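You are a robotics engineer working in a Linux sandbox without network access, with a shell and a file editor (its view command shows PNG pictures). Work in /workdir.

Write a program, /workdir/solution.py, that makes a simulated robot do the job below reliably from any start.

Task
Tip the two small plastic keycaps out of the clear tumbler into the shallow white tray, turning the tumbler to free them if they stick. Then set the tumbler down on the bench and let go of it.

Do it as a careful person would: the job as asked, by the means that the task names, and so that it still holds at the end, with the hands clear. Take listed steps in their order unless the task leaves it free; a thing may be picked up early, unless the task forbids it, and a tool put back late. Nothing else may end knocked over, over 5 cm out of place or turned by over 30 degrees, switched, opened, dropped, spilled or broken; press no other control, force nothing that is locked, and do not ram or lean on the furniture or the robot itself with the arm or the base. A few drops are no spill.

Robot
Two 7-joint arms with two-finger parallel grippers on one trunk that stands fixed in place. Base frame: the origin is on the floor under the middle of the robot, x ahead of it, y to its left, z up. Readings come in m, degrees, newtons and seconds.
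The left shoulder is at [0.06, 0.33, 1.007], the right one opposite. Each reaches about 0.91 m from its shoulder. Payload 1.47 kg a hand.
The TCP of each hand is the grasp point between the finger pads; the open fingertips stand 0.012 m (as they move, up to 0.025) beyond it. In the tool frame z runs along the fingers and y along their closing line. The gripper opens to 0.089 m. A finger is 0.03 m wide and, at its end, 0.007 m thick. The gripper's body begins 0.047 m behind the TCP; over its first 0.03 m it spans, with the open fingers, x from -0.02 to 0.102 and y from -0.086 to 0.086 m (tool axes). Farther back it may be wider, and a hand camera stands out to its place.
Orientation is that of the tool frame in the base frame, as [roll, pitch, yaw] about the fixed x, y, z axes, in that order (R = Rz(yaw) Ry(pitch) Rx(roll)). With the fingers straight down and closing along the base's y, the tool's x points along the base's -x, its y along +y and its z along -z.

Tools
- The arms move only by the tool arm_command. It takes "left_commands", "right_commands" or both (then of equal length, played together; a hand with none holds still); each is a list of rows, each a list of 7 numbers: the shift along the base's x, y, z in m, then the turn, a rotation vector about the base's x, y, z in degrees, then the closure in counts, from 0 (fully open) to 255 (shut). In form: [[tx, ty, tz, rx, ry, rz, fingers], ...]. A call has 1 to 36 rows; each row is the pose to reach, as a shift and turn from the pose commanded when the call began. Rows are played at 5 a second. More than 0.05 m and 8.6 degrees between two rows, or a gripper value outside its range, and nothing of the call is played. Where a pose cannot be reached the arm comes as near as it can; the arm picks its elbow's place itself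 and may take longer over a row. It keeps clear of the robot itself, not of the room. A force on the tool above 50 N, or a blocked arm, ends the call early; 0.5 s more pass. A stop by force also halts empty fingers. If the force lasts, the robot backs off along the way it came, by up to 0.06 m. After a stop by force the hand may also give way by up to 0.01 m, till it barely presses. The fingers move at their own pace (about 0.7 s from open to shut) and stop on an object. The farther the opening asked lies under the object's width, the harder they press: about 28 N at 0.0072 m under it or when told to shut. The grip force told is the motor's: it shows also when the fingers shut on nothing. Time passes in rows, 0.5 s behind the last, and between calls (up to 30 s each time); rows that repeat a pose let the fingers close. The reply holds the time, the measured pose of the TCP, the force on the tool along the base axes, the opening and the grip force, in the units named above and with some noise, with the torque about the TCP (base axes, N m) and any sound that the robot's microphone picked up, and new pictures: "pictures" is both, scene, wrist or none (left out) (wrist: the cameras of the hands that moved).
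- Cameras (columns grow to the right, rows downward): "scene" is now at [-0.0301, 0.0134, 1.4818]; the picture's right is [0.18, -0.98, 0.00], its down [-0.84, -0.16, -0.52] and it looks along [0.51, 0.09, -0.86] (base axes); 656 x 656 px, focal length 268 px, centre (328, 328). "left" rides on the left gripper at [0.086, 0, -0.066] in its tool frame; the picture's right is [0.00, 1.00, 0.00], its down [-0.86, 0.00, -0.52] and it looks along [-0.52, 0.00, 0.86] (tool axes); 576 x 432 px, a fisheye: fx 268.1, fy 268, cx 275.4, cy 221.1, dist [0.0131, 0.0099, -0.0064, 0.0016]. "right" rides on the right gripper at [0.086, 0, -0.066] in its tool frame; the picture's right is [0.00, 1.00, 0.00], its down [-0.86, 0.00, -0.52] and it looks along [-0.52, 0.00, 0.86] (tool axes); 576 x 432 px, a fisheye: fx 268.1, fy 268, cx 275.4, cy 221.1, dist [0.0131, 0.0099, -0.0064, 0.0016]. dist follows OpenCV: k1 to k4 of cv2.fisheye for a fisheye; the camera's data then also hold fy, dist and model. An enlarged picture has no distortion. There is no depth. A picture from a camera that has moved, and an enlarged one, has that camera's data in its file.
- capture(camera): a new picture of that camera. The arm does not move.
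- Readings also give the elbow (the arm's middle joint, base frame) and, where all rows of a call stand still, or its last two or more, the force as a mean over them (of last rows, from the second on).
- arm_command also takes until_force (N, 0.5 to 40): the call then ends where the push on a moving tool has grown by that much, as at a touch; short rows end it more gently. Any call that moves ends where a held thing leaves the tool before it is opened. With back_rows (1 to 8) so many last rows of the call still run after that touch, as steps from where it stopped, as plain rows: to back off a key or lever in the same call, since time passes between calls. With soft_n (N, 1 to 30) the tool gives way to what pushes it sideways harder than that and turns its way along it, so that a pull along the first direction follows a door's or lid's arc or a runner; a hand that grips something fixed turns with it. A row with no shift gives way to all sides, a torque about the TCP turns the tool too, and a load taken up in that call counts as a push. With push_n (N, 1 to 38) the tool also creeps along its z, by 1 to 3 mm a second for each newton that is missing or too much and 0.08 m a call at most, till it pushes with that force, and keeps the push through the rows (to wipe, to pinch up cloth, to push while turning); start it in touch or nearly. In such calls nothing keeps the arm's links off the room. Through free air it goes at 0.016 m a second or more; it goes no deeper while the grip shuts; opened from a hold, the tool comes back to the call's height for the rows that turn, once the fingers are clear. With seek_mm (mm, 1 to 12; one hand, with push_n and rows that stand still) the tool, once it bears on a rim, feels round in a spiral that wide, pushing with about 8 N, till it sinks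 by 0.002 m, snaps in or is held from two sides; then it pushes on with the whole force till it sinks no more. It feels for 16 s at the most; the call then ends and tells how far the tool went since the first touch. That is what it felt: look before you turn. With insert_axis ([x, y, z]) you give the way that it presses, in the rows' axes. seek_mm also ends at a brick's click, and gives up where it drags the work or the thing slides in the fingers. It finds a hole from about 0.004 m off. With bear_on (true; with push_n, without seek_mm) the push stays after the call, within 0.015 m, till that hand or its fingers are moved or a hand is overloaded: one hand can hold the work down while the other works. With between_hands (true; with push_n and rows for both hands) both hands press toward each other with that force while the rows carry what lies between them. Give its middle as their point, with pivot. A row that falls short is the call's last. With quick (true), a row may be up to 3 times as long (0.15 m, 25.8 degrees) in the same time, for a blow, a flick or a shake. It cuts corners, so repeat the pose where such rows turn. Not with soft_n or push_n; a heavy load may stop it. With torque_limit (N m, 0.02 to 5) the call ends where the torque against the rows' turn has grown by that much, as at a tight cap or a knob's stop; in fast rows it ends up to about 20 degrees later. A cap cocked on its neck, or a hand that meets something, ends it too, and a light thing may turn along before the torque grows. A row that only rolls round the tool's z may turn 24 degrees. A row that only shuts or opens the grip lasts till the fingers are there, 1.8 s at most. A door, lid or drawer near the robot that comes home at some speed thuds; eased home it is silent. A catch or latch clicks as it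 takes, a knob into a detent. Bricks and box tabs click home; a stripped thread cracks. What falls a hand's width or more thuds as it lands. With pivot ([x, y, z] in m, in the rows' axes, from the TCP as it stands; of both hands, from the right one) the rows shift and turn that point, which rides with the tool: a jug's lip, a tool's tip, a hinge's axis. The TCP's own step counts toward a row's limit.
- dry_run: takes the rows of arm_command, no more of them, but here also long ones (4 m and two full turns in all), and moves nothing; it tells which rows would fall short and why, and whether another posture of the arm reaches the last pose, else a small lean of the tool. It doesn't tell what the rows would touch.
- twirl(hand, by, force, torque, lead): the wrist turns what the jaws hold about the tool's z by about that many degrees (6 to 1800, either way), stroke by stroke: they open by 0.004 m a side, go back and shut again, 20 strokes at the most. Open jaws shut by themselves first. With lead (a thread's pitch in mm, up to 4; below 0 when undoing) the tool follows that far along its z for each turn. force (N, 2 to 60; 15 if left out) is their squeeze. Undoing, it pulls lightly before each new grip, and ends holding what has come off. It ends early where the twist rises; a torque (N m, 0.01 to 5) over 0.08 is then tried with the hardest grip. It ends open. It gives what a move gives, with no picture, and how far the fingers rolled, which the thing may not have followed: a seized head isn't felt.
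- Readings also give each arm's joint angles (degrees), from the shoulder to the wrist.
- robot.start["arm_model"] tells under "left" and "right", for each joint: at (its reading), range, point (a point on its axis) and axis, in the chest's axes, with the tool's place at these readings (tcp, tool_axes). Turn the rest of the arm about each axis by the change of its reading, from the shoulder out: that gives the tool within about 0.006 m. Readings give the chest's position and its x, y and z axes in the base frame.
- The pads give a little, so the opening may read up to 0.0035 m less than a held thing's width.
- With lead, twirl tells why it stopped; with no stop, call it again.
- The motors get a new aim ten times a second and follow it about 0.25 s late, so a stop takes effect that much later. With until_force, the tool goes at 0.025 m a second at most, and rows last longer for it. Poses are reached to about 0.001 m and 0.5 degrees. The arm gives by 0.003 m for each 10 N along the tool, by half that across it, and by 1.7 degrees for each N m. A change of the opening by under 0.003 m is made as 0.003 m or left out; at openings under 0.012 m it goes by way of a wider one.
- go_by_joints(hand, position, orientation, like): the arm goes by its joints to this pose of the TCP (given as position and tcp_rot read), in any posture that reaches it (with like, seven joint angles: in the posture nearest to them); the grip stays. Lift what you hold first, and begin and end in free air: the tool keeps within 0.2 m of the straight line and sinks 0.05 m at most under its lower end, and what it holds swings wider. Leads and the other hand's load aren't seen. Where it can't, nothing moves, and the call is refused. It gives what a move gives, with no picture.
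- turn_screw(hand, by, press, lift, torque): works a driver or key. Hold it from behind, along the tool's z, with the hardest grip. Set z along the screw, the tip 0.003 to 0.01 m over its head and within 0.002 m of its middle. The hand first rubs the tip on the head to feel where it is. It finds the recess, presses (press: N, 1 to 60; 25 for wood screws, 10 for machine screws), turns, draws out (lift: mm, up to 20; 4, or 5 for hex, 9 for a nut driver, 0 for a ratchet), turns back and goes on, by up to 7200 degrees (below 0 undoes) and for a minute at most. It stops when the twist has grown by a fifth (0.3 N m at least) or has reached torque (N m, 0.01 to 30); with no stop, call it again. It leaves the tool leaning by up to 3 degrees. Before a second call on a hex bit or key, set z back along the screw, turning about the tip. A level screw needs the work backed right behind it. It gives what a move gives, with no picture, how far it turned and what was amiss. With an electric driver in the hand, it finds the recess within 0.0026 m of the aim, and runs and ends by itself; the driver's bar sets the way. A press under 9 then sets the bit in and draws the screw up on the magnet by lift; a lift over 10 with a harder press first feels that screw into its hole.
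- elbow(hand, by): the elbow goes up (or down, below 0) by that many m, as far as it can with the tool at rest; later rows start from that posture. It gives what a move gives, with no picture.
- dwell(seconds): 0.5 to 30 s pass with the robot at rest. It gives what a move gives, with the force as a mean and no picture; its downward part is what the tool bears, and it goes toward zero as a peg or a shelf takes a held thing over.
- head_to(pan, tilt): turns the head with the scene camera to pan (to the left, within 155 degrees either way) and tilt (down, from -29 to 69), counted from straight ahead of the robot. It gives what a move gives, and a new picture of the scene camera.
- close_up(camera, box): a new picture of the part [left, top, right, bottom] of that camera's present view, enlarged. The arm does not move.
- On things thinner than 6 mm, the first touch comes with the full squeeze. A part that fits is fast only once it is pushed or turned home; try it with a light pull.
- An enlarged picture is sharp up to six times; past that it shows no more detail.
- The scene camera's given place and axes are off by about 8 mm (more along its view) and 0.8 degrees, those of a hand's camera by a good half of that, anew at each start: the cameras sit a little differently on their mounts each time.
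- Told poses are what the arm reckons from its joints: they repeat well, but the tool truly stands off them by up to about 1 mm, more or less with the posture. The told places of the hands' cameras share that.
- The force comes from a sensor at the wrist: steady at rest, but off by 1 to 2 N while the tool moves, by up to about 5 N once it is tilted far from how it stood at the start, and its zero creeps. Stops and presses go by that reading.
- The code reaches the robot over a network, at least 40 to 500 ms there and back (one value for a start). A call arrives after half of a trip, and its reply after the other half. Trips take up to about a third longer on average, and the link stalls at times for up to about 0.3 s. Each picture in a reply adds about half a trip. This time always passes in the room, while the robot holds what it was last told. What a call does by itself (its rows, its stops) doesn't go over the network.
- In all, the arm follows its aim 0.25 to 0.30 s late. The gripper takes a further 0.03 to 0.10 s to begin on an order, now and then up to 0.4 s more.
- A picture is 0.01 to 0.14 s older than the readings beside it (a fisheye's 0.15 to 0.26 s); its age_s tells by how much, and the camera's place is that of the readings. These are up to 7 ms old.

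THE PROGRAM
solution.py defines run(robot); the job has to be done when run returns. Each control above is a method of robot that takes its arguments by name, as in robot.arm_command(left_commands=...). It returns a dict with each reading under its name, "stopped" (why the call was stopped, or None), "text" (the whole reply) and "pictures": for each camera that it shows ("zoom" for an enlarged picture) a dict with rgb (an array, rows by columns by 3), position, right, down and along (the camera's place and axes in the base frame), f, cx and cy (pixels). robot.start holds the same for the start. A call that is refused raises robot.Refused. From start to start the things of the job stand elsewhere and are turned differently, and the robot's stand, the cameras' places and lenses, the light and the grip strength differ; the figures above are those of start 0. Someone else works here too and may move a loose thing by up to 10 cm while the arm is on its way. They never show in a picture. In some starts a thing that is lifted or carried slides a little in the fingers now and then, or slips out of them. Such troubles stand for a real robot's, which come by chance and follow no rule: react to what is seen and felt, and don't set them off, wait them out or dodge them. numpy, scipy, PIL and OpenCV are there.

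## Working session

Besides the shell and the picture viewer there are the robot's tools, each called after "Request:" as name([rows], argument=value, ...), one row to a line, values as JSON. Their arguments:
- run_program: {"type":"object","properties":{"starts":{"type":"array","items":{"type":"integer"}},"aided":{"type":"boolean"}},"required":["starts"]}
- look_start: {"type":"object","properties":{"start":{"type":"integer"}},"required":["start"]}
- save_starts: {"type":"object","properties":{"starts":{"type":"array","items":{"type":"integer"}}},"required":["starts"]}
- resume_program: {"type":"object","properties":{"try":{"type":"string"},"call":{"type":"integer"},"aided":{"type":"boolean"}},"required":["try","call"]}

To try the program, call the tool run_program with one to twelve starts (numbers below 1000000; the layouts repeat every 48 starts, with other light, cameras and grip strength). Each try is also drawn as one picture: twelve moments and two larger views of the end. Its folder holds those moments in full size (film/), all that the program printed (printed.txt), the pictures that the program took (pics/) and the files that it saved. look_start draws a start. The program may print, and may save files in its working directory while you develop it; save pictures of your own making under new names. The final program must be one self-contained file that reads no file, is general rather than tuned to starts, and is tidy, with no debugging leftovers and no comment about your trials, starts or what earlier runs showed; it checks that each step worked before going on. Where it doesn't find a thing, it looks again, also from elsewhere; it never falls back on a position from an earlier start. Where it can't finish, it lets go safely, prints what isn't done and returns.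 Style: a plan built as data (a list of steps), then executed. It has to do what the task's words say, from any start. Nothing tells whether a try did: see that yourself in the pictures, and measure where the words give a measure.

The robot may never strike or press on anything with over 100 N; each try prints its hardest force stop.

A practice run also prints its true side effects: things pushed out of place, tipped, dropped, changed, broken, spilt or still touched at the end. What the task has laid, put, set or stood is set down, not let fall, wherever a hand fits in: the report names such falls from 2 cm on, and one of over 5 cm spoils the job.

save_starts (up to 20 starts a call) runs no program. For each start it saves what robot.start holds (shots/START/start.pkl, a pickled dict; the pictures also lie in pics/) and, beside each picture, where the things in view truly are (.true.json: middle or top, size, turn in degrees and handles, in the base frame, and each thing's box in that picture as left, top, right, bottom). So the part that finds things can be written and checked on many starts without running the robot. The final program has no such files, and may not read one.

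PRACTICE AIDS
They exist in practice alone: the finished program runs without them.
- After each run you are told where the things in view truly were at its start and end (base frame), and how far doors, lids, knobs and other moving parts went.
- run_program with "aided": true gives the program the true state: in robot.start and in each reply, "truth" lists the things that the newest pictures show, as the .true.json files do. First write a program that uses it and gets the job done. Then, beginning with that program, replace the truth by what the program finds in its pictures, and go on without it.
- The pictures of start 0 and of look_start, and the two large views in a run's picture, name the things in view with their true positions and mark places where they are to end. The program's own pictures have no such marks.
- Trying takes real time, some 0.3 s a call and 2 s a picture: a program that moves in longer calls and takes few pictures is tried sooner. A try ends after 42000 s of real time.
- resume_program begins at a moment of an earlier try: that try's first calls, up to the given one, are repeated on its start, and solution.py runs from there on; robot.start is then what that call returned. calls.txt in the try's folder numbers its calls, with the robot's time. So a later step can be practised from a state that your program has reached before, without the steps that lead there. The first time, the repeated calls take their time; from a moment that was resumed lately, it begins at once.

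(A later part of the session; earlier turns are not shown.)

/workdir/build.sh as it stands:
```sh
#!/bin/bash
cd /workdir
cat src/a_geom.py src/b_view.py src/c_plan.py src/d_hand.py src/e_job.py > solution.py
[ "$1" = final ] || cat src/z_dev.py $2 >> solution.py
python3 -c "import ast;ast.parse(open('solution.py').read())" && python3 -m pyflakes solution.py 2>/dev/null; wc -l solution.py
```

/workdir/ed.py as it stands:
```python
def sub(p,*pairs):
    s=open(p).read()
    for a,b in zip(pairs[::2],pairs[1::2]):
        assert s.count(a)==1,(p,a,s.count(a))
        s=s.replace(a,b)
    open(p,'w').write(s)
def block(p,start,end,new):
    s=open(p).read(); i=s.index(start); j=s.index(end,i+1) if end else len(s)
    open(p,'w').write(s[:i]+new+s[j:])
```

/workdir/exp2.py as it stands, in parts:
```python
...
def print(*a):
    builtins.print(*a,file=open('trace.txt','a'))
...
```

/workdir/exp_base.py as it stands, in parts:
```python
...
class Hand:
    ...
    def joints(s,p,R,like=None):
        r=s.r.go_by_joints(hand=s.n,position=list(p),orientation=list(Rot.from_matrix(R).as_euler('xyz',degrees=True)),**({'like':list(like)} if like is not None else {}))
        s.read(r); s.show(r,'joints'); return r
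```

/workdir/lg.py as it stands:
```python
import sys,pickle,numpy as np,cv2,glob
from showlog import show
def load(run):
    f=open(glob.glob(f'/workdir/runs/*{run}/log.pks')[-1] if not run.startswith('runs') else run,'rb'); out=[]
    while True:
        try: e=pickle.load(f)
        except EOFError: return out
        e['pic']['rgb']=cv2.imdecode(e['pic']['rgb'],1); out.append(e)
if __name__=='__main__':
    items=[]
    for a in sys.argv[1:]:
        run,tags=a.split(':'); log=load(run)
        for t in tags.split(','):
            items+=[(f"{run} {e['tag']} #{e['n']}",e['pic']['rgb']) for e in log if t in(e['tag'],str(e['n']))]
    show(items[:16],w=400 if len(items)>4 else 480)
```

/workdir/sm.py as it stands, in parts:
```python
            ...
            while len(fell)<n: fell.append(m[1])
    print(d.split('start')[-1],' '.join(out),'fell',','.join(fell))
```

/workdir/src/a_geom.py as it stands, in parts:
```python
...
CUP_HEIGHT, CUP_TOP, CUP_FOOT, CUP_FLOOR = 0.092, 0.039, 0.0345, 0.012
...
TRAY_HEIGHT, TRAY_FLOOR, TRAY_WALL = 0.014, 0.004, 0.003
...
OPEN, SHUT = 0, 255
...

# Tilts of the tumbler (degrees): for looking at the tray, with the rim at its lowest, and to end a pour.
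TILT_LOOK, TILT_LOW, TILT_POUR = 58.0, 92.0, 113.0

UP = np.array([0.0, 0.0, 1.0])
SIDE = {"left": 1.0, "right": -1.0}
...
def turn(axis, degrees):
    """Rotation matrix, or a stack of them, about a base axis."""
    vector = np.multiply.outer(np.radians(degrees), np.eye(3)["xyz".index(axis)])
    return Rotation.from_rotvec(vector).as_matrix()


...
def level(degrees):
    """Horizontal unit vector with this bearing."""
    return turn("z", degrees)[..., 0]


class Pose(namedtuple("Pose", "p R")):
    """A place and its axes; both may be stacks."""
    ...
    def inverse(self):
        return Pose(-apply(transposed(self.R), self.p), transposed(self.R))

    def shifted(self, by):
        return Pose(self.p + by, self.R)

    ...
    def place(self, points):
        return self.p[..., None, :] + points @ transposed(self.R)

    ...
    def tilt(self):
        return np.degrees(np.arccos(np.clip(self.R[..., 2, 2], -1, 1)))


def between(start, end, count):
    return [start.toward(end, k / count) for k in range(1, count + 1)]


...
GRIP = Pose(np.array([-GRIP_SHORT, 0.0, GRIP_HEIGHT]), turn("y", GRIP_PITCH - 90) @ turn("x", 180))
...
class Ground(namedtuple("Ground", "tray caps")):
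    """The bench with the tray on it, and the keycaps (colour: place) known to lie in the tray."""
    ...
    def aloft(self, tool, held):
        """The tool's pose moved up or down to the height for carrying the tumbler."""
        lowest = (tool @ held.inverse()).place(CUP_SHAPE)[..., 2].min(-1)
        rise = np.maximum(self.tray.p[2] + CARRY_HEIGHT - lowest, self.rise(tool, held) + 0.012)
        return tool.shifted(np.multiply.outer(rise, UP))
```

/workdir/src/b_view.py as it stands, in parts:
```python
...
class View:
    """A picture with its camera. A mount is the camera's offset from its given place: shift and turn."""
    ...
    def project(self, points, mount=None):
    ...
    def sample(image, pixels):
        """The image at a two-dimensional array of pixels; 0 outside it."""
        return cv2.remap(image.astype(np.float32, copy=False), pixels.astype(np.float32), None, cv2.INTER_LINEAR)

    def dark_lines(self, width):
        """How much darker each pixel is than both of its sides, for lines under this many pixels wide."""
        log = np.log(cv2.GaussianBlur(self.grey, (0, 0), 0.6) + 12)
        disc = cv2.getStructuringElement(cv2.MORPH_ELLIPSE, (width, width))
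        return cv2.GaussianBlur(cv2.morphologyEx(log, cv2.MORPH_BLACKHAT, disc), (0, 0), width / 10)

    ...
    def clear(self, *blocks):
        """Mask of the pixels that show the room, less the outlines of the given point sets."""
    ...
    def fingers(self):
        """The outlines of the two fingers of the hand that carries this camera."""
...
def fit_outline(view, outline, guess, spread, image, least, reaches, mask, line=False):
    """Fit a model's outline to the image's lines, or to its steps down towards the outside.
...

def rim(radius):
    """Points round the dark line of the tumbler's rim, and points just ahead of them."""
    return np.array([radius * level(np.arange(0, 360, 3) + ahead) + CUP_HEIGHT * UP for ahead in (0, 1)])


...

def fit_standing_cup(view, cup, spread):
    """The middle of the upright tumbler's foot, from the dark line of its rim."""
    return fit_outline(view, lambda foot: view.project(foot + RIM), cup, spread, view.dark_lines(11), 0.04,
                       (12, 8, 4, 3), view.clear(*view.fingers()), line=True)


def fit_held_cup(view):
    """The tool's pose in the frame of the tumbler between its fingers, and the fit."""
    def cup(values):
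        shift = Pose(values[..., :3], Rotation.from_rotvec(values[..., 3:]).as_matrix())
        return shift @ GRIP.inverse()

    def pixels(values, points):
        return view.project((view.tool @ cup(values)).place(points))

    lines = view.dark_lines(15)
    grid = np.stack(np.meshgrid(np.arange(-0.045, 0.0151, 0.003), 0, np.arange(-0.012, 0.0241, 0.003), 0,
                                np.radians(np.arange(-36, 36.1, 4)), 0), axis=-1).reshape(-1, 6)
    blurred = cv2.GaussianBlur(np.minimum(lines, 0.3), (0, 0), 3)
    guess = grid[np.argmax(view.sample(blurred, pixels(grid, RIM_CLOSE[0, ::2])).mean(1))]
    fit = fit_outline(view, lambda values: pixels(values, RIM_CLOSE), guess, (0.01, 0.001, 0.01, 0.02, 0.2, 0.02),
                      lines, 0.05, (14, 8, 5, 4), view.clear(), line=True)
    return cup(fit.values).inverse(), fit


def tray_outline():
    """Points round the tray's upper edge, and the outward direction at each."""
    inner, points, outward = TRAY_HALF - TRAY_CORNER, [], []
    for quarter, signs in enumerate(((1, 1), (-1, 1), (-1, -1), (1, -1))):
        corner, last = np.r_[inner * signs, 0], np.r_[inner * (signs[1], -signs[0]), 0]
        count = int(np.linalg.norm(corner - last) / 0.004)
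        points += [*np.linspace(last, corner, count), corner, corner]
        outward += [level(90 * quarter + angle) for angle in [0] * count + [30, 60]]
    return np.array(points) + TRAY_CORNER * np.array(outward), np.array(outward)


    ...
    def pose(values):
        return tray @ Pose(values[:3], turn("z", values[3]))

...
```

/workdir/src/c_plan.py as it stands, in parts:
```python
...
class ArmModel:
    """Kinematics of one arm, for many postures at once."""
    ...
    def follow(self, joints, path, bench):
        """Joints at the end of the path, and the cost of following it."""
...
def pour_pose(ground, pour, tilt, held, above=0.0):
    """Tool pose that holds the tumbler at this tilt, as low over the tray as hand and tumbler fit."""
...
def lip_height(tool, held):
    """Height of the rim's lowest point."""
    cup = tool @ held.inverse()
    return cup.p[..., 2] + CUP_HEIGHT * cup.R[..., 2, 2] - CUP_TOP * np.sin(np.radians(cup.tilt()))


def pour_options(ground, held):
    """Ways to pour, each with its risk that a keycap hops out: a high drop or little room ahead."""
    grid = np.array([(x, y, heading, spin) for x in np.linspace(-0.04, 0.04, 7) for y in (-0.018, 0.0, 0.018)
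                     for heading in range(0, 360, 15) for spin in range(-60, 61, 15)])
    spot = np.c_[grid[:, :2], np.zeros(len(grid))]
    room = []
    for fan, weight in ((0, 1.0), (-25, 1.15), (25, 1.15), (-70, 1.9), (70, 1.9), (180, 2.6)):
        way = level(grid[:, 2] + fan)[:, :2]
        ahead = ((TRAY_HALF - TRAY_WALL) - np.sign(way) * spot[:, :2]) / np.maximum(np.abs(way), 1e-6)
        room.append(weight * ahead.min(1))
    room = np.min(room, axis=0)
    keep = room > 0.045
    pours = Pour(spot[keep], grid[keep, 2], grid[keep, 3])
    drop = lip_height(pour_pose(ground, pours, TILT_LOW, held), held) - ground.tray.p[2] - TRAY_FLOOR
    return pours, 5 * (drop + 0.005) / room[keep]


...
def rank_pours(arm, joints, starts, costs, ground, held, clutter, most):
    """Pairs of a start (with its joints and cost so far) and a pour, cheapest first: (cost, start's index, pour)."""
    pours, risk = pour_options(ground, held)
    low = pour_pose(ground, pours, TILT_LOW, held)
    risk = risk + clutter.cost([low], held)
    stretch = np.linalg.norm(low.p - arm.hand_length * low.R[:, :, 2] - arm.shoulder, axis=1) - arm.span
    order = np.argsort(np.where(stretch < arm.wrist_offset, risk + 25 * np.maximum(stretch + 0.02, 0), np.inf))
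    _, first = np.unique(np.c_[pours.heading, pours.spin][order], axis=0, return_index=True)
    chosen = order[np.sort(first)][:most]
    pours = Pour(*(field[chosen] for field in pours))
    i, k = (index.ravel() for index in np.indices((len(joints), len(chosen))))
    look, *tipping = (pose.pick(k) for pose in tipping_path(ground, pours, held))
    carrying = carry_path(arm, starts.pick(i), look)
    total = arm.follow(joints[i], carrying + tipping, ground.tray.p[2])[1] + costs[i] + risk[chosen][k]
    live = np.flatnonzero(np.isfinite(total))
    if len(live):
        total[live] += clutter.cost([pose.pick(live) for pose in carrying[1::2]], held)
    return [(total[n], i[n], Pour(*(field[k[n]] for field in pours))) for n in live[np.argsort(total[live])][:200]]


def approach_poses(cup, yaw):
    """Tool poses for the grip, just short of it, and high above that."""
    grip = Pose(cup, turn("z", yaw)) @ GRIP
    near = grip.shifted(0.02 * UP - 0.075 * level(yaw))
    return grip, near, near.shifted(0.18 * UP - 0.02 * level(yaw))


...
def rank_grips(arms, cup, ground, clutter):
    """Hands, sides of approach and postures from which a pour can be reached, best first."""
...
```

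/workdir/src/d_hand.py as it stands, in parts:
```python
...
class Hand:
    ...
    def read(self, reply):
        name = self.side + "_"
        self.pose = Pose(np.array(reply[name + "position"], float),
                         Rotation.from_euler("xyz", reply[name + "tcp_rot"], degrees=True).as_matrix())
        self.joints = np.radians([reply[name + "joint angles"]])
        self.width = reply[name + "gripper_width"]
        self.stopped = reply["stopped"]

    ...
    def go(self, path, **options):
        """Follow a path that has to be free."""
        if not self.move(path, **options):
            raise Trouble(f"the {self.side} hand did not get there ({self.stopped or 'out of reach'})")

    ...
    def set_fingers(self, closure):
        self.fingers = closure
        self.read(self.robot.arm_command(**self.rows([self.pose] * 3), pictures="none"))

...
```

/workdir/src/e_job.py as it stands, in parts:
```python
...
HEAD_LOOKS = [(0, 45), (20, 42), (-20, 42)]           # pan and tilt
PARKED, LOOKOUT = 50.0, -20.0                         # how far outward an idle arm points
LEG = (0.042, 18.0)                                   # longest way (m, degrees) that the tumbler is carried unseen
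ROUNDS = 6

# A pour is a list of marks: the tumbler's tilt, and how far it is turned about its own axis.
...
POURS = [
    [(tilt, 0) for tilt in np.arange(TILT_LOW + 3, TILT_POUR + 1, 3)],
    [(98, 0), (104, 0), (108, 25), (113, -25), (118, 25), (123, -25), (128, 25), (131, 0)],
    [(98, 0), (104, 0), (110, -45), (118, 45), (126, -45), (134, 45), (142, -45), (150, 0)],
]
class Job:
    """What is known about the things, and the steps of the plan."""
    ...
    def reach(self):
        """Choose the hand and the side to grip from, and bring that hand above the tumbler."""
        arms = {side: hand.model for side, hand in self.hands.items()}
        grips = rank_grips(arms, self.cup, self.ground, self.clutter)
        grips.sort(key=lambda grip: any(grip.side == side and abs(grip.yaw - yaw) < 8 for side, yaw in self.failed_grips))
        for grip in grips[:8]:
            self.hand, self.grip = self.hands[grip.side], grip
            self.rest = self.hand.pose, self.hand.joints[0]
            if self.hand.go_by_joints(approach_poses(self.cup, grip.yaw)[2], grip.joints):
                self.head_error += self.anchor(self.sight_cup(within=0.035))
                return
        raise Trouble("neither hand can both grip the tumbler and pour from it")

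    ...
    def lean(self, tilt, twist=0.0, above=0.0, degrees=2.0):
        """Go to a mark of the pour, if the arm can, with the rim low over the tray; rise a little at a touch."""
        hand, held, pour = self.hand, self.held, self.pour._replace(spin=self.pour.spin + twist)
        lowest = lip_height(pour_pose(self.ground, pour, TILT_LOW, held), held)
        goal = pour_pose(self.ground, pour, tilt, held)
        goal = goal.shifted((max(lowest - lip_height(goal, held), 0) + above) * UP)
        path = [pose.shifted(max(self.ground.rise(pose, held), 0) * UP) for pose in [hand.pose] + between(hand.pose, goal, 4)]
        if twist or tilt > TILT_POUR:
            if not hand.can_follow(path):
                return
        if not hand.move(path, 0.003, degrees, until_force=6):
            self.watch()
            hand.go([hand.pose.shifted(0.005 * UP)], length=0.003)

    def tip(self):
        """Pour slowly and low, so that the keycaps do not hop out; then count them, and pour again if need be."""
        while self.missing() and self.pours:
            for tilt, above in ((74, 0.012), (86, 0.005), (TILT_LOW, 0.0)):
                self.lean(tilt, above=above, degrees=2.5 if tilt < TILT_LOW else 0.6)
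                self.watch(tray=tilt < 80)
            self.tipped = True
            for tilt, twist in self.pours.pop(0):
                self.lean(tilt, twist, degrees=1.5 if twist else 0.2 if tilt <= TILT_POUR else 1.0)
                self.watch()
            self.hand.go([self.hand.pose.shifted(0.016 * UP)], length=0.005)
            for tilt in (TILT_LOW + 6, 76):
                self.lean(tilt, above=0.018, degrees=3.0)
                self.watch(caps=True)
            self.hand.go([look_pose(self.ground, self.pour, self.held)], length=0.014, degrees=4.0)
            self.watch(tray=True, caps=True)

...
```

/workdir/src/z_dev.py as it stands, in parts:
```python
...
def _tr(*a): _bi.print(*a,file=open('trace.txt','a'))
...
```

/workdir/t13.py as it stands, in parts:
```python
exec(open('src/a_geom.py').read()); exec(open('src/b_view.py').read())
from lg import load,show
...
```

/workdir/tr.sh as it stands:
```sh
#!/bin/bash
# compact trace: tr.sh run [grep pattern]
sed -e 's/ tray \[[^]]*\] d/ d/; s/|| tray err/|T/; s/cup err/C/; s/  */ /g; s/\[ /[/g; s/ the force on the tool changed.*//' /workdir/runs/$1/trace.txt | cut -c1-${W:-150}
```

View /workdir/view/a.png

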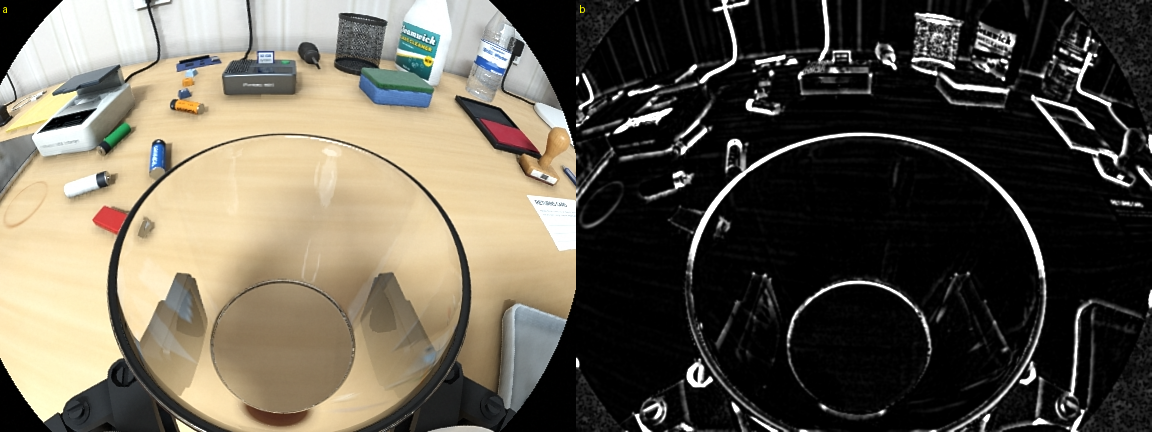

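```bash
cd /workdir && python3 - <<'EOF'
from ed import *
p='src/b_view.py'
block(p,'def rim(radius)','def fit_standing_cup','''def circle(radius, height, count):
    """Points round the tumbler's axis, and points just ahead of them."""
    return np.array([radius * level(np.arange(count) * 360 / count + ahead) + height * UP for ahead in (0, 1)])


# The dark lines in the glass: its rim from afar; its rim and the edge of its floor from between the fingers.
RIM = circle(CUP_TOP - 0.0005, CUP_HEIGHT, 120)
RIM_AND_FLOOR = np.hstack([circle(CUP_TOP - 0.0016, CUP_HEIGHT, 120), circle(CUP_FOOT - 0.0023, CUP_FLOOR, 60)])


''')
block(p,'def fit_held_cup','def tray_outline','''def fit_held_cup(view, last):
    """The tool's pose in the frame of the tumbler between its fingers, and the fit."""
    def held(values):
        return Pose(GRIP.p + values[..., :3], Rotation.from_rotvec(values[..., 3:]).as_matrix() @ GRIP.R)

    def pixels(values, points):
        return view.project((view.tool @ held(values).inverse()).place(points))

    lines = np.maximum(view.dark_lines(15), view.dark_lines(7))
    capped = np.minimum(lines, 0.2)
    ridges = cv2.GaussianBlur(capped, (0, 0), 3) - cv2.GaussianBlur(capped, (0, 0), 12)
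    grid = np.stack(np.meshgrid(np.arange(-0.018, 0.0181, 0.002), 0, np.arange(-0.009, 0.051, 0.003), 0,
                                np.radians(np.arange(-45, 45.1, 3)), 0), axis=-1).reshape(-1, 6)
    anywhere = grid[np.argmax(view.sample(ridges, pixels(grid, RIM_AND_FLOOR[0, ::3])).mean(1))]
    as_before = np.r_[last.p - GRIP.p, Rotation.from_matrix(last.R @ GRIP.R.T).as_rotvec()] * [1, 0, 1, 0, 1, 0]
    fits = [fit_outline(view, lambda values: pixels(values, RIM_AND_FLOOR), guess, (0.01, 0.0015, 0.01, 0.04, 0.2, 0.001),
                        lines, 0.05, (14, 8, 5, 4), view.clear(), line=True) for guess in (as_before, anywhere)]
    fit = fits[int(fits[1].support > fits[0].support + 0.04)]
    return held(fit.values), fit


''')
sub('src/e_job.py','fit_held_cup(view)','fit_held_cup(view, self.held)')
EOF
cat > t14.py <<'EOF'
exec(open('src/a_geom.py').read()); exec(open('src/b_view.py').read())
from lg import load,show
import glob,sys,time
np.set_printoptions(precision=1,suppress=True,linewidth=200)
for run in sys.argv[1:]:
    log=load(run); held=GRIP; E=[]; t0=time.time()
    for e in log:
        if e['tag'] not in('take','lift','carry','tip','carry_back','set_down'): continue
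        if e['tag']=='take': held=GRIP
        v=View(e['pic'],Pose(*e['pose'])); v.mount=e['mount']; h,fit=fit_held_cup(v,held)
        if fit.support>.6: held=h
        t=[t for t in e['truth'] if t['name']=='tumbler']
        if not t: continue
        cup=v.tool@h.inverse(); E.append([e['n'],fit.support*100,*((cup.p+.046*cup.R[:,2]-t[0]['centre'])*1e3),cup.tilt()-t[0]['tilt']])
    E=np.array(E); d=np.linalg.norm(E[:,2:5],axis=1)
    print(run,'support min %.0f@%d med %.0f | pos med %.1f max %.1f@%d | z mean %.1f | tilt mean %.1f maxabs %.1f@%d | %.2fs'%(E[:,1].min(),E[E[:,1].argmin(),0],np.median(E[:,1]),np.median(d),d.max(),E[d.argmax(),0],E[:,4].mean(),E[:,5].mean(),abs(E[:,5]).max(),E[abs(E[:,5]).argmax(),0],(time.time()-t0)/len(E)))
EOF
python3 t14.py 008_start6 009_start{48,49,50,51,52,53,54,55,56,57,58}
```

```text
008_start6 support min 74@92 med 89 | pos med 1.2 max 2.4@98 | z mean 0.7 | tilt mean -0.4 maxabs 2.4@86 | 0.10s
009_start48 support min 77@13 med 89 | pos med 0.8 max 1.6@52 | z mean -0.2 | tilt mean -0.1 maxabs 0.8@13 | 0.09s
009_start49 support min 78@13 med 92 | pos med 1.0 max 1.5@18 | z mean 0.0 | tilt mean 0.3 maxabs 1.2@36 | 0.09s
009_start50 support min 75@13 med 89 | pos med 2.0 max 3.7@58 | z mean -1.2 | tilt mean 0.2 maxabs 1.5@13 | 0.09s
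009_start51 support min 78@13 med 95 | pos med 0.8 max 1.3@38 | z mean 0.2 | tilt mean 0.3 maxabs 0.9@20 | 0.09s
009_start52 support min 80@68 med 92 | pos med 1.2 max 2.3@79 | z mean -0.7 | tilt mean 0.7 maxabs 1.4@50 | 0.10s
009_start53 support min 73@13 med 89 | pos med 1.6 max 3.5@46 | z mean -1.3 | tilt mean 0.4 maxabs 1.8@13 | 0.10s
009_start54 support min 78@13 med 90 | pos med 1.4 max 3.3@44 | z mean -0.6 | tilt mean -0.2 maxabs 1.3@30 | 0.10s
009_start55 support min 74@53 med 89 | pos med 1.9 max 3.3@49 | z mean -0.4 | tilt mean 0.0 maxabs 1.3@64 | 0.09s
009_start56 support min 78@13 med 92 | pos med 1.6 max 2.4@99 | z mean 0.6 | tilt mean 0.4 maxabs 1.7@99 | 0.09s
009_start57 support min 77@34 med 89 | pos med 1.6 max 4.1@50 | z mean -1.2 | tilt mean 0.4 maxabs 1.4@63 | 0.09s
009_start58 support min 79@47 med 93 | pos med 1.2 max 2.6@59 | z mean -0.3 | tilt mean 0.4 maxabs 1.6@66 | 0.09s
```

Request:
save_starts(starts=[63,111,159])

```text
shots/63: start.pkl, pics/000_scene.true.json, pics/000_right.true.json, pics/000_left.true.json
shots/111: start.pkl, pics/000_scene.true.json, pics/000_right.true.json, pics/000_left.true.json
shots/159: start.pkl, pics/000_scene.true.json, pics/000_right.true.json, pics/000_left.true.json
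```

```bash
cd /workdir && head -3 runs/009_start63/trace.txt | cut -c1-200; cat > t15.py <<'EOF'
for f in 'a_geom b_view c_plan'.split(): exec(open(f'src/{f}.py').read())
import pickle,sys,time
np.set_printoptions(precision=3,suppress=True,linewidth=200)
class NoClutter:
    def cost(s,poses,held): return 0.0
for s in (15,63,111,159):
    st=pickle.load(open(f'shots/{s}/start.pkl','rb')); arms={k:ArmModel(st,k) for k in SIDE}
    print(s,st['chest position'],arms['right'].shoulder,arms['right'].span,arms['right'].hand_length,arms['right'].wrist_offset)
    for x in (.885,.895,.905,.915,.925,.935,.945):
        g=Ground(Pose(np.array([x,-.097,.74]),turn('z',-75)),{}); t=time.time()
        r=rank_grips(arms,np.array([.7,.02,.74]),g,NoClutter())
        if r:
            b=r[0]; arm=arms[b.side]; grip,near,high=approach_poses(np.array([.7,.02,.74]),b.yaw)
            j,_=arm.follow(b.joints[None],between(high,near,3)+between(near,grip,2),.74)
            up=g.aloft(grip,GRIP); c,_,p=rank_pours(arm,j,Pose(up.p[None],up.R[None]),np.zeros(1),g,GRIP,NoClutter(),200)[0]
            print('  ',x,len(r),b.side,'%.0f cost %.2f'%(b.yaw,b.cost),p.spot,p.heading,p.spin,'lip %.1f'%((lip_height(pour_pose(g,p,92,GRIP),GRIP)-.744)*1e3),'%.1fs'%(time.time()-t))
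        else: print('  ',x,'none'); break
    if s==63: break
for s in range(20):
    st=pickle.load(open(f'shots/{s}/start.pkl','rb')); print(st['chest position'],end=' ')
EOF
python3 t15.py
```

```text
clear_view ok #2 t=7 cpu 0.0 
survey ok #4 t=9 cpu 0.6 cup [714.4  37.5 740. ] tray [925.7 -79.8 740. ] 105 caps [] || tray err [20.7 17.2  0. ] cup err [14.4 17.5  0. ] caps []
reach FAILED #4 t=9 cpu 0.8 cup [714.4  37.5 740. ] tray [925.7 -79.8 740. ] 105 caps [] || tray err [20.7 17.2  0. ] cup err [14.4 17.5  0. ] caps []
15 [0.0001, 0.0, 1.007] [ 0.06  -0.33   1.007] 0.648864502145084 0.24683271002123353 0.07598899204644823
   0.885 25 right 59 cost 1.61 [-0.04  -0.018  0.   ] 15.0 60.0 lip 11.4 1.0s
   0.895 25 right 59 cost 1.88 [-0.04  -0.018  0.   ] 15.0 60.0 lip 11.4 1.0s
   0.905 20 right -1 cost 2.14 [-0.04  -0.018  0.   ] 15.0 60.0 lip 11.4 0.9s
   0.915 12 right 59 cost 2.57 [ 0.04  -0.018  0.   ] 180.0 -60.0 lip 10.2 1.0s
   0.925 none
63 [-0.0, 0.0002, 1.0069] [ 0.06  -0.33   1.007] 0.6488429066871613 0.24677414999586392 0.07595764978843782
   0.885 25 right 59 cost 1.61 [-0.04  -0.018  0.   ] 15.0 60.0 lip 11.4 1.0s
   0.895 25 right 59 cost 1.89 [-0.04  -0.018  0.   ] 15.0 60.0 lip 11.4 0.9s
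   0.905 20 right -1 cost 2.14 [-0.04  -0.018  0.   ] 15.0 60.0 lip 11.4 1.0s
   0.915 12 right 59 cost 2.58 [ 0.04  -0.018  0.   ] 180.0 -60.0 lip 10.2 1.0s
   0.925 none
[-0.0, 0.0003, 1.0069] [-0.0001, -0.0001, 1.0069] [-0.0001, -0.0001, 1.0069] [-0.0001, 0.0001, 1.0069] [-0.0001, 0.0001, 1.007] [0.0001, -0.0001, 1.0071] [0.0002, 0.0, 1.0069] [-0.0002, 0.0001, 1.0071] [-0.0001, -0.0002, 1.0071] [-0.0001, 0.0001, 1.0072] [-0.0002, -0.0001, 1.007] [-0.0001, -0.0001, 1.007] [-0.0001, 0.0001, 1.0068] [0.0001, -0.0, 1.0069] [-0.0002, 0.0, 1.007] [0.0001, 0.0, 1.007] [-0.0001, 0.0, 1.0069] [-0.0, -0.0, 1.0071] [0.0001, 0.0, 1.0071] [0.0003, -0.0001, 1.0071] 
```

```bash
cd /workdir && cat > t16.py <<'EOF'
import sys
for f in 'a_geom b_view'.split(): exec(open(f'src/{f}.py').read())
src=open('src/c_plan.py').read()
import pickle,sys,time
np.set_printoptions(precision=3,suppress=True,linewidth=200)
class NoClutter:
    def cost(s,poses,held): return 0.0
st=pickle.load(open(f'shots/63/start.pkl','rb'))
V={'base':[], 'spots':[("np.linspace(-0.04, 0.04, 7)","np.linspace(-0.048, 0.048, 9)"),("(-0.018, 0.0, 0.018)","(-0.028,-0.014, 0.0, 0.014,0.028)"),("room > 0.045","room > 0.03")]}
V['spots+spin']=V['spots']+[("range(-60, 61, 15)","range(-75, 76, 15)")]
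for name,subs in V.items():
    s=src
    for a,b in subs: s=s.replace(a,b)
    exec(s); arms={'right':ArmModel(st,'right')}
    for yaw in (-75,15,60):
      out=''
      for d in (.87,.885,.9,.915,.93):
        g=Ground(Pose(np.array([.06,-.33,.74])+d*level(15),turn('z',yaw)),{}); t=time.time()
        r=rank_grips(arms,np.array([.7,.02,.74]),g,NoClutter())
        if not r: break
        b=r[0]; arm=arms[b.side]; grip,near,high=approach_poses(np.array([.7,.02,.74]),b.yaw)
        j,_=arm.follow(b.joints[None],between(high,near,3)+between(near,grip,2),.74)
        up=g.aloft(grip,GRIP); c,_,p=rank_pours(arm,j,Pose(up.p[None],up.R[None]),np.zeros(1),g,GRIP,NoClutter(),200)[0]
        out+=' | %.3f c%.1f %s h%.0f s%.0f lip%.0f'%(d,b.cost,p.spot[:2],p.heading,p.spin,(lip_height(pour_pose(g,p,92,GRIP),GRIP)-.744)*1e3)
      print(name,yaw,out,'%.1fs'%(time.time()-t))
EOF
python3 t16.py; python3 - <<'EOF'
import json,glob,numpy as np
D=[]
for s in range(20):
    for f in glob.glob(f'/workdir/shots/{s}/pics/000_scene.true.json'):
        for t in json.load(open(f))['things']:
            if 'tray' in t['name']:
                c=np.array(t['centre'][:2]); D.append(round(min(np.linalg.norm(c-[.06,y]) for y in(-.33,.33)),3))
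print(sorted(D))
EOF
```

```text
base -75  | 0.870 c1.9 [-0.04  -0.018] h15 s60 lip11 | 0.885 c2.5 [-0.04  -0.018] h0 s60 lip10 0.4s
base 15  | 0.870 c1.7 [-0.04   0.018] h285 s60 lip12 | 0.885 c1.9 [-0.04   0.018] h285 s60 lip12 | 0.900 c2.3 [-0.04   0.018] h270 s60 lip10 | 0.915 c3.3 [-0.04  -0.018] h90 s-60 lip10 0.4s
base 60  | 0.870 c1.6 [-0.04  0.  ] h30 s-60 lip10 | 0.885 c2.0 [-0.04  0.  ] h30 s-60 lip10 0.4s
spots -75  | 0.870 c2.2 [ 0.    -0.014] h0 s45 lip10 | 0.885 c3.0 [ 0.036 -0.014] h180 s-60 lip12 0.6s
spots 15  | 0.870 c1.5 [-0.036  0.014] h270 s45 lip10 | 0.885 c1.9 [-0.036  0.014] h270 s45 lip10 | 0.900 c2.5 [-0.036  0.014] h270 s60 lip14 0.6s
spots 60  | 0.870 c1.7 [-0.012  0.028] h225 s45 lip11 | 0.885 c2.1 [-0.012  0.028] h225 s60 lip11 | 0.900 c2.5 [-0.048  0.   ] h45 s-60 lip11 0.6s
spots+spin -75  | 0.870 c2.2 [ 0.    -0.014] h0 s45 lip10 | 0.885 c3.0 [ 0.036 -0.014] h180 s-60 lip12 0.7s
spots+spin 15  | 0.870 c1.5 [-0.036  0.014] h270 s45 lip10 | 0.885 c1.9 [-0.036  0.014] h270 s45 lip10 | 0.900 c2.5 [-0.036  0.014] h270 s60 lip14 0.7s
spots+spin 60  | 0.870 c1.7 [-0.012  0.028] h225 s45 lip11 | 0.885 c2.1 [-0.012  0.028] h225 s60 lip11 | 0.900 c2.5 [-0.048  0.   ] h45 s-60 lip11 0.7s
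[np.float64(0.537), np.float64(0.553), np.float64(0.56), np.float64(0.567), np.float64(0.568), np.float64(0.573), np.float64(0.608), np.float64(0.611), np.float64(0.633), np.float64(0.644), np.float64(0.645), np.float64(0.664), np.float64(0.678), np.float64(0.684), np.float64(0.724), np.float64(0.78), np.float64(0.831), np.float64(0.834), np.float64(0.845), np.float64(0.877)]
```

```bash
cd /workdir && python3 - <<'EOF'
from ed import *
sub('src/a_geom.py','''# Tilts of the tumbler (degrees): for looking at the tray, with the rim at its lowest, and to end a pour.
TILT_LOOK, TILT_LOW, TILT_POUR = 58.0, 92.0, 113.0''','''# Tilts of the tumbler (degrees): for looking at the tray, just before the keycaps may slide,
# from which on the rim sinks no further, and to end a pour.
TILT_LOOK, TILT_BRINK, TILT_LOW, TILT_POUR = 58.0, 92.0, 98.0, 113.0''')
sub('src/c_plan.py','5 * (drop + 0.005) / room[keep]','5 * (drop + 0.008) / room[keep]',
'''    low = pour_pose(ground, pours, TILT_LOW, held)''','''    low = pour_pose(ground, pours, TILT_BRINK, held)''')
sub('src/e_job.py','np.arange(TILT_LOW + 3, TILT_POUR + 1, 3)','np.arange(TILT_BRINK + 3, TILT_POUR + 1, 3)',
'''(TILT_LOW, 0.0)):
                self.lean(tilt, above=above, degrees=2.5 if tilt < TILT_LOW else 0.6)''','''(TILT_BRINK, 0.0)):
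                self.lean(tilt, above=above, degrees=2.5 if tilt < TILT_BRINK else 0.6)''',
'''self.hand.go([self.hand.pose.shifted(0.016 * UP)], length=0.005)
            for tilt in (TILT_LOW + 6, 76):
                self.lean(tilt, above=0.018, degrees=3.0)''','''self.hand.go([self.hand.pose.shifted(0.02 * UP)], length=0.0015)
            for tilt in (TILT_LOW, 76):
                self.lean(tilt, above=0.02, degrees=3.0)''',
'''        grips = rank_grips(arms, self.cup, self.ground, self.clutter)
''','''        # A tray that seems just out of reach may be nearer than the head makes out.
        nearer = self.ground._replace(tray=self.ground.tray.shifted(-HEAD_DOUBT * level(0)))
        grips = rank_grips(arms, self.cup, self.ground, self.clutter) or rank_grips(arms, self.cup, nearer, self.clutter)
''','within=0.035','within=HEAD_DOUBT',
'''PARKED, LOOKOUT''' + ' = ','''HEAD_DOUBT = 0.035                                    # how far off the head may place a thing
PARKED, LOOKOUT = ''')
s=open('sm.py').read()
s=s.replace("""    print(d.split""","""    C=[eval(m[1]) for l in L for m in [re.search(r'\\|\\|.* caps (\\[\\[.*\\])',l)] if m]; C=[c for c in C if len(c)==2]
    wall=' '.join('%d/z%d'%(min(64-abs(c[0]),44-abs(c[1])),c[2]) for c in C[-1]) if C else ''
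    print(d.split""").replace("','.join(fell))","','.join(fell),'wall',wall)")
open('sm.py','w').write(s)
EOF
./build.sh dev; python3 sm.py 009 | sed 's/ .*fell/ /' | tr '\n' ';'
```

```text
1148 solution.pyTraceback (most recent call last):
  File "/workdir/sm.py", line 22, in <module>
    C=[eval(m[1]) for l in L for m in [re.search(r'\|\|.* caps (\[\[.*\])',l)] if m]; C=[c for c in C if len(c)==2]
       ~~~~^^^^^^
  File "<string>", line 1
    [[1, -156, 17], [8, -179, 17]] right yaw -9 cost 1.00 mount [ 0.1 -3.5  2.8  1.2  0.5 -0.3]
                                   ^^^^^
SyntaxError: invalid syntax
```

Request:
run_program(starts=[63,59,60,61,62,64,65,66,67,96,97,98], aided=true)

```text
start 63: the program ran to its end; ended at 152 s after 86 calls; force stops 0; side effects: none; picture: runs/011_start63/film.png
truly, at the start (base frame, m): tumbler middle [0.7, 0.02, 0.786], turned 180.0 degrees; weighing tray middle [0.905, -0.097, 0.747], turned -75.0 degrees
truly, at the end (base frame, m): tumbler middle [0.7, 0.02, 0.786], turned -177.0 degrees; weighing tray middle [0.905, -0.097, 0.747], turned -75.0 degrees; spare keycap middle [0.88, -0.089, 0.751], turned -48.0 degrees; spare keycap middle [0.909, -0.076, 0.751], turned -76.0 degrees
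truly, parts that move: small computer's power button slides from 0 (shut) to 2 (open) mm: -0 at the start, -0 to -0 on the way, -0 at the end
Done: both keycaps lie in the tray and the tumbler stands on the bench.

start 59: the program ran to its end; ended at 121 s after 82 calls; force stops 0; side effects: none; picture: runs/011_start59/film.png
truly, at the start (base frame, m): tumbler middle [0.75, 0.07, 0.786], turned 180.0 degrees; weighing tray middle [0.861, -0.099, 0.747], turned -91.0 degrees
truly, at the end (base frame, m): tumbler middle [0.748, 0.069, 0.786], turned -180.0 degrees; weighing tray middle [0.861, -0.099, 0.747], turned -91.0 degrees; spare keycap middle [0.855, -0.102, 0.751], turned -159.0 degrees; spare keycap middle [0.864, -0.112, 0.751], turned -82.0 degrees
truly, parts that move: charger lid turns from 0 (shut) to 110 (open) degrees: -0 at the start, -0 to -0 on the way, -0 at the end; small computer's power button slides from 0 (shut) to 2 (open) mm: -0 at the start, -0 to -0 on the way, -0 at the end; ink pad lid turns from 0 (shut) to 178 (open) degrees: 178 at the start, 178 to 178 on the way, 178 at the end
Done: both keycaps lie in the tray and the tumbler stands on the bench.

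start 60: the program ran to its end; ended at 125 s after 82 calls; force stops 0; side effects: none; picture: runs/011_start60/film.png
truly, at the start (base frame, m): tumbler middle [0.7, 0.12, 0.786], turned 180.0 degrees; weighing tray middle [0.86, -0.058, 0.747], turned 175.0 degrees
truly, at the end (base frame, m): tumbler middle [0.701, 0.12, 0.786], turned 180.0 degrees; weighing tray middle [0.86, -0.058, 0.747], turned 175.0 degrees; spare keycap middle [0.824, -0.058, 0.749], turned 142.0 degrees; spare keycap middle [0.849, -0.056, 0.749], turned -38.0 degrees
truly, parts that move: charger lid turns from 0 (shut) to 110 (open) degrees: -0 at the start, -0 to -0 on the way, -0 at the end; small computer's power button slides from 0 (shut) to 2 (open) mm: -0 at the start, -0 to -0 on the way, -0 at the end; ink pad lid turns from 0 (shut) to 178 (open) degrees: 178 at the start, 178 to 178 on the way, 178 at the end
Done: both keycaps lie in the tray and the tumbler stands on the bench.

start 61: the program ran to its end; ended at 129 s after 86 calls; force stops 0; side effects: none; picture: runs/011_start61/film.png
truly, at the start (base frame, m): tumbler middle [0.7, 0.12, 0.786], turned 180.0 degrees; weighing tray middle [0.788, -0.05, 0.747], turned -138.0 degrees
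truly, at the end (base frame, m): tumbler middle [0.7, 0.121, 0.786], turned -177.0 degrees; weighing tray middle [0.788, -0.05, 0.747], turned -139.0 degrees; spare keycap middle [0.789, -0.066, 0.751], turned 145.0 degrees; spare keycap middle [0.796, -0.052, 0.749], turned 143.0 degrees
truly, parts that move: charger lid turns from 0 (shut) to 110 (open) degrees: -0 at the start, -0 to -0 on the way, -0 at the end; small computer's power button slides from 0 (shut) to 2 (open) mm: -0 at the start, -0 to -0 on the way, -0 at the end; ink pad lid turns from 0 (shut) to 178 (open) degrees: 178 at the start, 178 to 178 on the way, 178 at the end
Done: both keycaps lie in the tray and the tumbler stands on the bench.

start 62: the program ran to its end; ended at 126 s after 94 calls; force stops 0; side effects: none; picture: runs/011_start62/film.png
truly, at the start (base frame, m): tumbler middle [0.7, 0.07, 0.786], turned 180.0 degrees; weighing tray middle [0.68, -0.2, 0.747], turned -115.0 degrees
truly, at the end (base frame, m): tumbler middle [0.7, 0.07, 0.786], turned -180.0 degrees; weighing tray middle [0.68, -0.2, 0.747], turned -115.0 degrees; spare keycap middle [0.677, -0.197, 0.751], turned -86.0 degrees; spare keycap middle [0.689, -0.208, 0.751], turned -102.0 degrees
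truly, parts that move: charger lid turns from 0 (shut) to 110 (open) degrees: -0 at the start, -0 to -0 on the way, -0 at the end; small computer's power button slides from 0 (shut) to 2 (open) mm: -0 at the start, -0 to -0 on the way, -0 at the end; ink pad lid turns from 0 (shut) to 178 (open) degrees: 178 at the start, 178 to 178 on the way, 178 at the end
Done: both keycaps lie in the tray and the tumbler stands on the bench.

start 64: the program ran to its end; ended at 147 s after 98 calls; force stops 0; side effects: none; picture: runs/011_start64/film.png
truly, at the start (base frame, m): tumbler middle [0.7, 0.12, 0.786], turned 180.0 degrees; weighing tray middle [0.56, -0.094, 0.747], turned 158.0 degrees
truly, at the end (base frame, m): tumbler middle [0.699, 0.121, 0.786], turned 180.0 degrees; weighing tray middle [0.56, -0.094, 0.747], turned 158.0 degrees; spare keycap middle [0.558, -0.107, 0.751], turned -42.0 degrees; spare keycap middle [0.554, -0.095, 0.751], turned 48.0 degrees
truly, parts that move: charger lid turns from 0 (shut) to 110 (open) degrees: -0 at the start, -0 to -0 on the way, -0 at the end
Done: both keycaps lie in the tray and the tumbler stands on the bench.

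start 65: the program ran to its end; ended at 129 s after 101 calls; force stops 0; side effects: none; picture: runs/011_start65/film.png
truly, at the start (base frame, m): tumbler middle [0.7, 0.17, 0.786], turned 180.0 degrees; weighing tray middle [0.568, -0.076, 0.747], turned -32.0 degrees
truly, at the end (base frame, m): tumbler middle [0.702, 0.169, 0.786], turned -180.0 degrees; weighing tray middle [0.568, -0.076, 0.747], turned -32.0 degrees; spare keycap middle [0.568, -0.081, 0.751], turned 48.0 degrees; spare keycap middle [0.559, -0.075, 0.751], turned -43.0 degrees
truly, parts that move: charger lid turns from 0 (shut) to 110 (open) degrees: -0 at the start, -0 to -0 on the way, -0 at the end
Done: both keycaps lie in the tray and the tumbler stands on the bench.

start 66: the program ran to its end; ended at 159 s after 106 calls; force stops 0; side effects: none; picture: runs/011_start66/film.png
truly, at the start (base frame, m): tumbler middle [0.7, 0.17, 0.786], turned 180.0 degrees; weighing tray middle [0.581, -0.092, 0.747], turned 55.0 degrees
truly, at the end (base frame, m): tumbler middle [0.699, 0.169, 0.786], turned -179.0 degrees; weighing tray middle [0.581, -0.092, 0.747], turned 55.0 degrees; spare keycap middle [0.597, -0.09, 0.749], turned 33.0 degrees; spare keycap middle [0.582, -0.1, 0.752], turned 129.0 degrees
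truly, parts that move: charger lid turns from 0 (shut) to 110 (open) degrees: -0 at the start, -0 to -0 on the way, -0 at the end; small computer's power button slides from 0 (shut) to 2 (open) mm: -0 at the start, -0 to -0 on the way, -0 at the end
Done: both keycaps lie in the tray and the tumbler stands on the bench.

start 67: the program ran to its end; ended at 124 s after 83 calls; force stops 0; side effects: none; picture: runs/011_start67/film.png
truly, at the start (base frame, m): tumbler middle [0.75, 0.07, 0.786], turned 180.0 degrees; weighing tray middle [0.736, -0.072, 0.747], turned -73.0 degrees
truly, at the end (base frame, m): tumbler middle [0.748, 0.07, 0.786], turned -170.0 degrees; weighing tray middle [0.736, -0.072, 0.747], turned -73.0 degrees; spare keycap middle [0.73, -0.076, 0.749], turned -157.0 degrees; spare keycap middle [0.73, -0.097, 0.749], turned -89.0 degrees
truly, parts that move: charger lid turns from 0 (shut) to 110 (open) degrees: -0 at the start, -0 to -0 on the way, -0 at the end; small computer's power button slides from 0 (shut) to 2 (open) mm: -0 at the start, -0 to -0 on the way, -0 at the end
Done: both keycaps lie in the tray and the tumbler stands on the bench.

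start 96: the program ran to its end; ended at 149 s after 86 calls; force stops 0; side effects: none; picture: runs/011_start96/film.png
truly, at the start (base frame, m): tumbler middle [0.7, 0.12, 0.786], turned 180.0 degrees; weighing tray middle [0.658, -0.042, 0.747], turned 164.0 degrees
truly, at the end (base frame, m): tumbler middle [0.699, 0.121, 0.786], turned 180.0 degrees; weighing tray middle [0.658, -0.042, 0.747], turned 164.0 degrees; spare keycap middle [0.666, -0.061, 0.749], turned -37.0 degrees; spare keycap middle [0.658, -0.041, 0.749], turned -51.0 degrees
truly, parts that move: charger lid turns from 0 (shut) to 110 (open) degrees: -0 at the start, -0 to -0 on the way, -0 at the end
Done: both keycaps lie in the tray and the tumbler stands on the bench.

start 97: the program ran to its end; ended at 152 s after 94 calls; force stops 0; side effects: none; picture: runs/011_start97/film.png
truly, at the start (base frame, m): tumbler middle [0.7, 0.07, 0.786], turned 180.0 degrees; weighing tray middle [0.582, -0.108, 0.747], turned -72.0 degrees
truly, at the end (base frame, m): tumbler middle [0.7, 0.07, 0.786], turned 179.0 degrees; weighing tray middle [0.582, -0.108, 0.747], turned -72.0 degrees; spare keycap middle [0.574, -0.115, 0.751], turned -46.0 degrees; spare keycap middle [0.596, -0.111, 0.751], turned -65.0 degrees
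truly, parts that move: charger lid turns from 0 (shut) to 110 (open) degrees: -0 at the start, -0 to -0 on the way, -0 at the end
Done: both keycaps lie in the tray and the tumbler stands on the bench.

start 98: the program ran to its end; ended at 141 s after 110 calls; force stops 0; side effects: none; picture: runs/011_start98/film.png
truly, at the start (base frame, m): tumbler middle [0.75, 0.17, 0.786], turned 180.0 degrees; weighing tray middle [0.695, -0.224, 0.747], turned 7.0 degrees
truly, at the end (base frame, m): tumbler middle [0.748, 0.167, 0.786], turned -178.0 degrees; weighing tray middle [0.695, -0.224, 0.747], turned 7.0 degrees; spare keycap middle [0.66, -0.227, 0.751], turned -98.0 degrees; spare keycap middle [0.665, -0.216, 0.751], turned -95.0 degrees
truly, parts that move: charger lid turns from 0 (shut) to 110 (open) degrees: -0 at the start, -0 to -0 on the way, -0 at the end; small computer's power button slides from 0 (shut) to 2 (open) mm: -0 at the start, -0 to -0 on the way, -0 at the end; ink pad lid turns from 0 (shut) to 178 (open) degrees: 178 at the start, 178 to 178 on the way, 178 at the end
Done: both keycaps lie in the tray and the tumbler stands on the bench.
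```

```bash
cd /workdir && python3 sm.py 010
```

```text
(no output)
```

```bash
cd /workdir && sed -i 's/caps (\\\[\\\[\.\*\\\])/caps (\\[\\[.*\\]\\])/' sm.py && python3 sm.py 009 | sed 's/ .*fell/ /' | tr '\n' ';'; echo; python3 sm.py 011; ./tr.sh 011_start66 | sed 's/F\[.*tilt \([0-9]*\) lip/tilt \1 lip/; s/|T.*caps//' | grep -A14 "tilt 9[12] "|head -16
```

```text
48  105,108 wall 41/z11 40/z11;49  105,105 wall 42/z9 32/z9;50  104,104 wall 41/z11 36/z9;51  107,107 wall 31/z9 35/z9;52  107,107 wall 27/z9 42/z9;53  102,108 wall 39/z11 24/z11;54  103,109 wall 34/z9 25/z11;55  104,104 wall 31/z9 12/z9;56  104,107 wall 34/z9 25/z11;57  103,107 wall 19/z11 31/z9;58  107,107 wall 23/z9 31/z11;63   wall ;
59 R-0c1.02 slip4/3@34t84 slip9/1@67t2 fell 104,106 wall 38/z11 41/z11
60 R6c1.23 fell 103,107 wall 28/z9 43/z9
61 L-49c1.10 slip4/1@32t56 slip8/3@63t23 fell 107,107 wall 31/z11 37/z9
62 R-12c0.84 fell 107,107 wall 40/z11 32/z11
63 R59c1.76 fell 104,107 wall 22/z11 35/z11
64 R-10c0.85 fell 108,108 wall 31/z11 41/z11
65 R-7c0.85 fell 104,107 wall 40/z11 40/z11
66 L30c0.81 fell 99,105 wall 32/z9 39/z12
67 R-14c0.84 slip16/1@20t1 slip15/6@45t101 slip16/11@51t108 fell 101,102 wall 37/z9 31/z9
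96 R-10c0.85 fell 102,104 wall 28/z9 43/z9
97 R-12c0.83 fell 104,104 wall 34/z11 32/z11
98 L33c1.25 slip4/1@45t75 slip13/4@72t45 slip17/1@90t1 fell 107,107 wall 29/z11 32/z11
 #48 w0.0745 tilt 92 lip 8 d1  [[-86, 8, 34], [-80, 32, 35]]
 #50 w0.0745 tilt 95 lip 5 d1  [[-84, 6, 35], [-79, 30, 36]]
 #52 w0.0745 tilt 98 lip 3 d1  [[-20, -1, 17], [-73, 24, 33]]
 #54 w0.0745 tilt 101 lip 3 d1  [[-20, -2, 17], [-71, 23, 36]]
 #56 w0.0745 tilt 104 lip 3 d1  [[3, -9, 9], [-13, -3, 15]]
 #58 w0.0745 tilt 107 lip 2 d1  [[6, -10, 9], [-11, -4, 14]]
 #60 w0.0745 tilt 110 lip 2 d1  [[11, -12, 9], [-7, -5, 12]]
 #62 w0.0745 tilt 113 lip 2 d1  [[11, -12, 9], [-7, -5, 12]]
 #65 w0.0745 tilt 98 lip 23 d1 ob  [[11, -12, 9], [-6, -5, 12]]
 #67 w0.0745 tilt 76 lip 43 d1 ob  [[11, -12, 9], [-6, -5, 12]]
 #69 w0.0745 tilt 58 lip 78 d0 ob  [[11, -12, 9], [-6, -5, 12]]
tip ok #69 t=110 cpu 1.8 
 #71 w0.0745 tilt 42 lip 100 d1 ob  [[11, -12, 9]]
 #73 w0.0745 tilt 27 lip 115 d1 ob  []
 #75 w0.0745 tilt 12 lip 123 d2 ob  []
```

```bash
cd /workdir && python3 - <<'EOF'
from ed import *
sub('src/e_job.py','''        lowest = lip_height(pour_pose(self.ground, pour, TILT_LOW, held), held)
''','''        lowest = max(lip_height(pour_pose(self.ground, pour, TILT_LOW, held), held), self.ground.tray.p[2] + LIP_LEAST)
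''','''ROUNDS = 6
''','''LIP_LEAST = TRAY_FLOOR + 0.0045                       # lowest height of the rim over the bench while pouring
ROUNDS = 6
''')
EOF
cat > src/z_fault.py <<'EOF'

# fault injection by layout
_run2=run
def run(robot):
    t=[t for t in robot.start['truth'] if 'tray' in t['name']][0]['centre']
    mode={(658,-42):'cupmoved',(582,-108):'traymoved',(695,-224):'dropup',(662,-247):'stick',(595,-163):'droplean',(668,-30):'droppour',(689,-187):'traymoved2',(842,50):'stick2',(581,-200):'cupmoved2'}[(round(t[0]*1e3),round(t[1]*1e3))]
    _tr('MODE',mode); once=[1]
    if mode=='stick': POURS[0]=[(94,0)]
    if mode=='stick2': POURS[0]=[(94,0)]; POURS[1]=[(94,0)]
    global attempt
    att=attempt
    def attempt(job,step):
        n=step.action.__name__
        if once and (mode,n) in(('cupmoved','reach'),('cupmoved2','descend')): once.pop(); job.cup=job.cup+([-.02,.06,0] if n=='reach' else [-.01,.02,0])
        if once and mode.startswith('traymoved') and n=='descend':
            once.pop(); job.ground=job.ground._replace(tray=job.ground.tray.shifted(np.array([.07,-.05,0] if mode=='traymoved' else [-.06,.06,0]))@Pose(np.zeros(3),turn('z',25)))
        return att(job,step)
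    w=Job.watch; cnt=[0]
    def watch(j,**k):
        tilt=(j.hand.pose@j.held.inverse()).tilt(); cnt[0]+=1
        if once and ((mode=='dropup' and cnt[0]==5) or (mode=='droplean' and tilt>55) or (mode=='droppour' and tilt>96)):
            once.pop(); j.hand.set_fingers(OPEN); j.robot.dwell(seconds=1); j.hand.fingers=SHUT; j.hand.width=0.01
        return w(j,**k)
    Job.watch=watch
    _run2(robot)
EOF
./build.sh dev src/z_fault.py
```

```text
1174 solution.py
```

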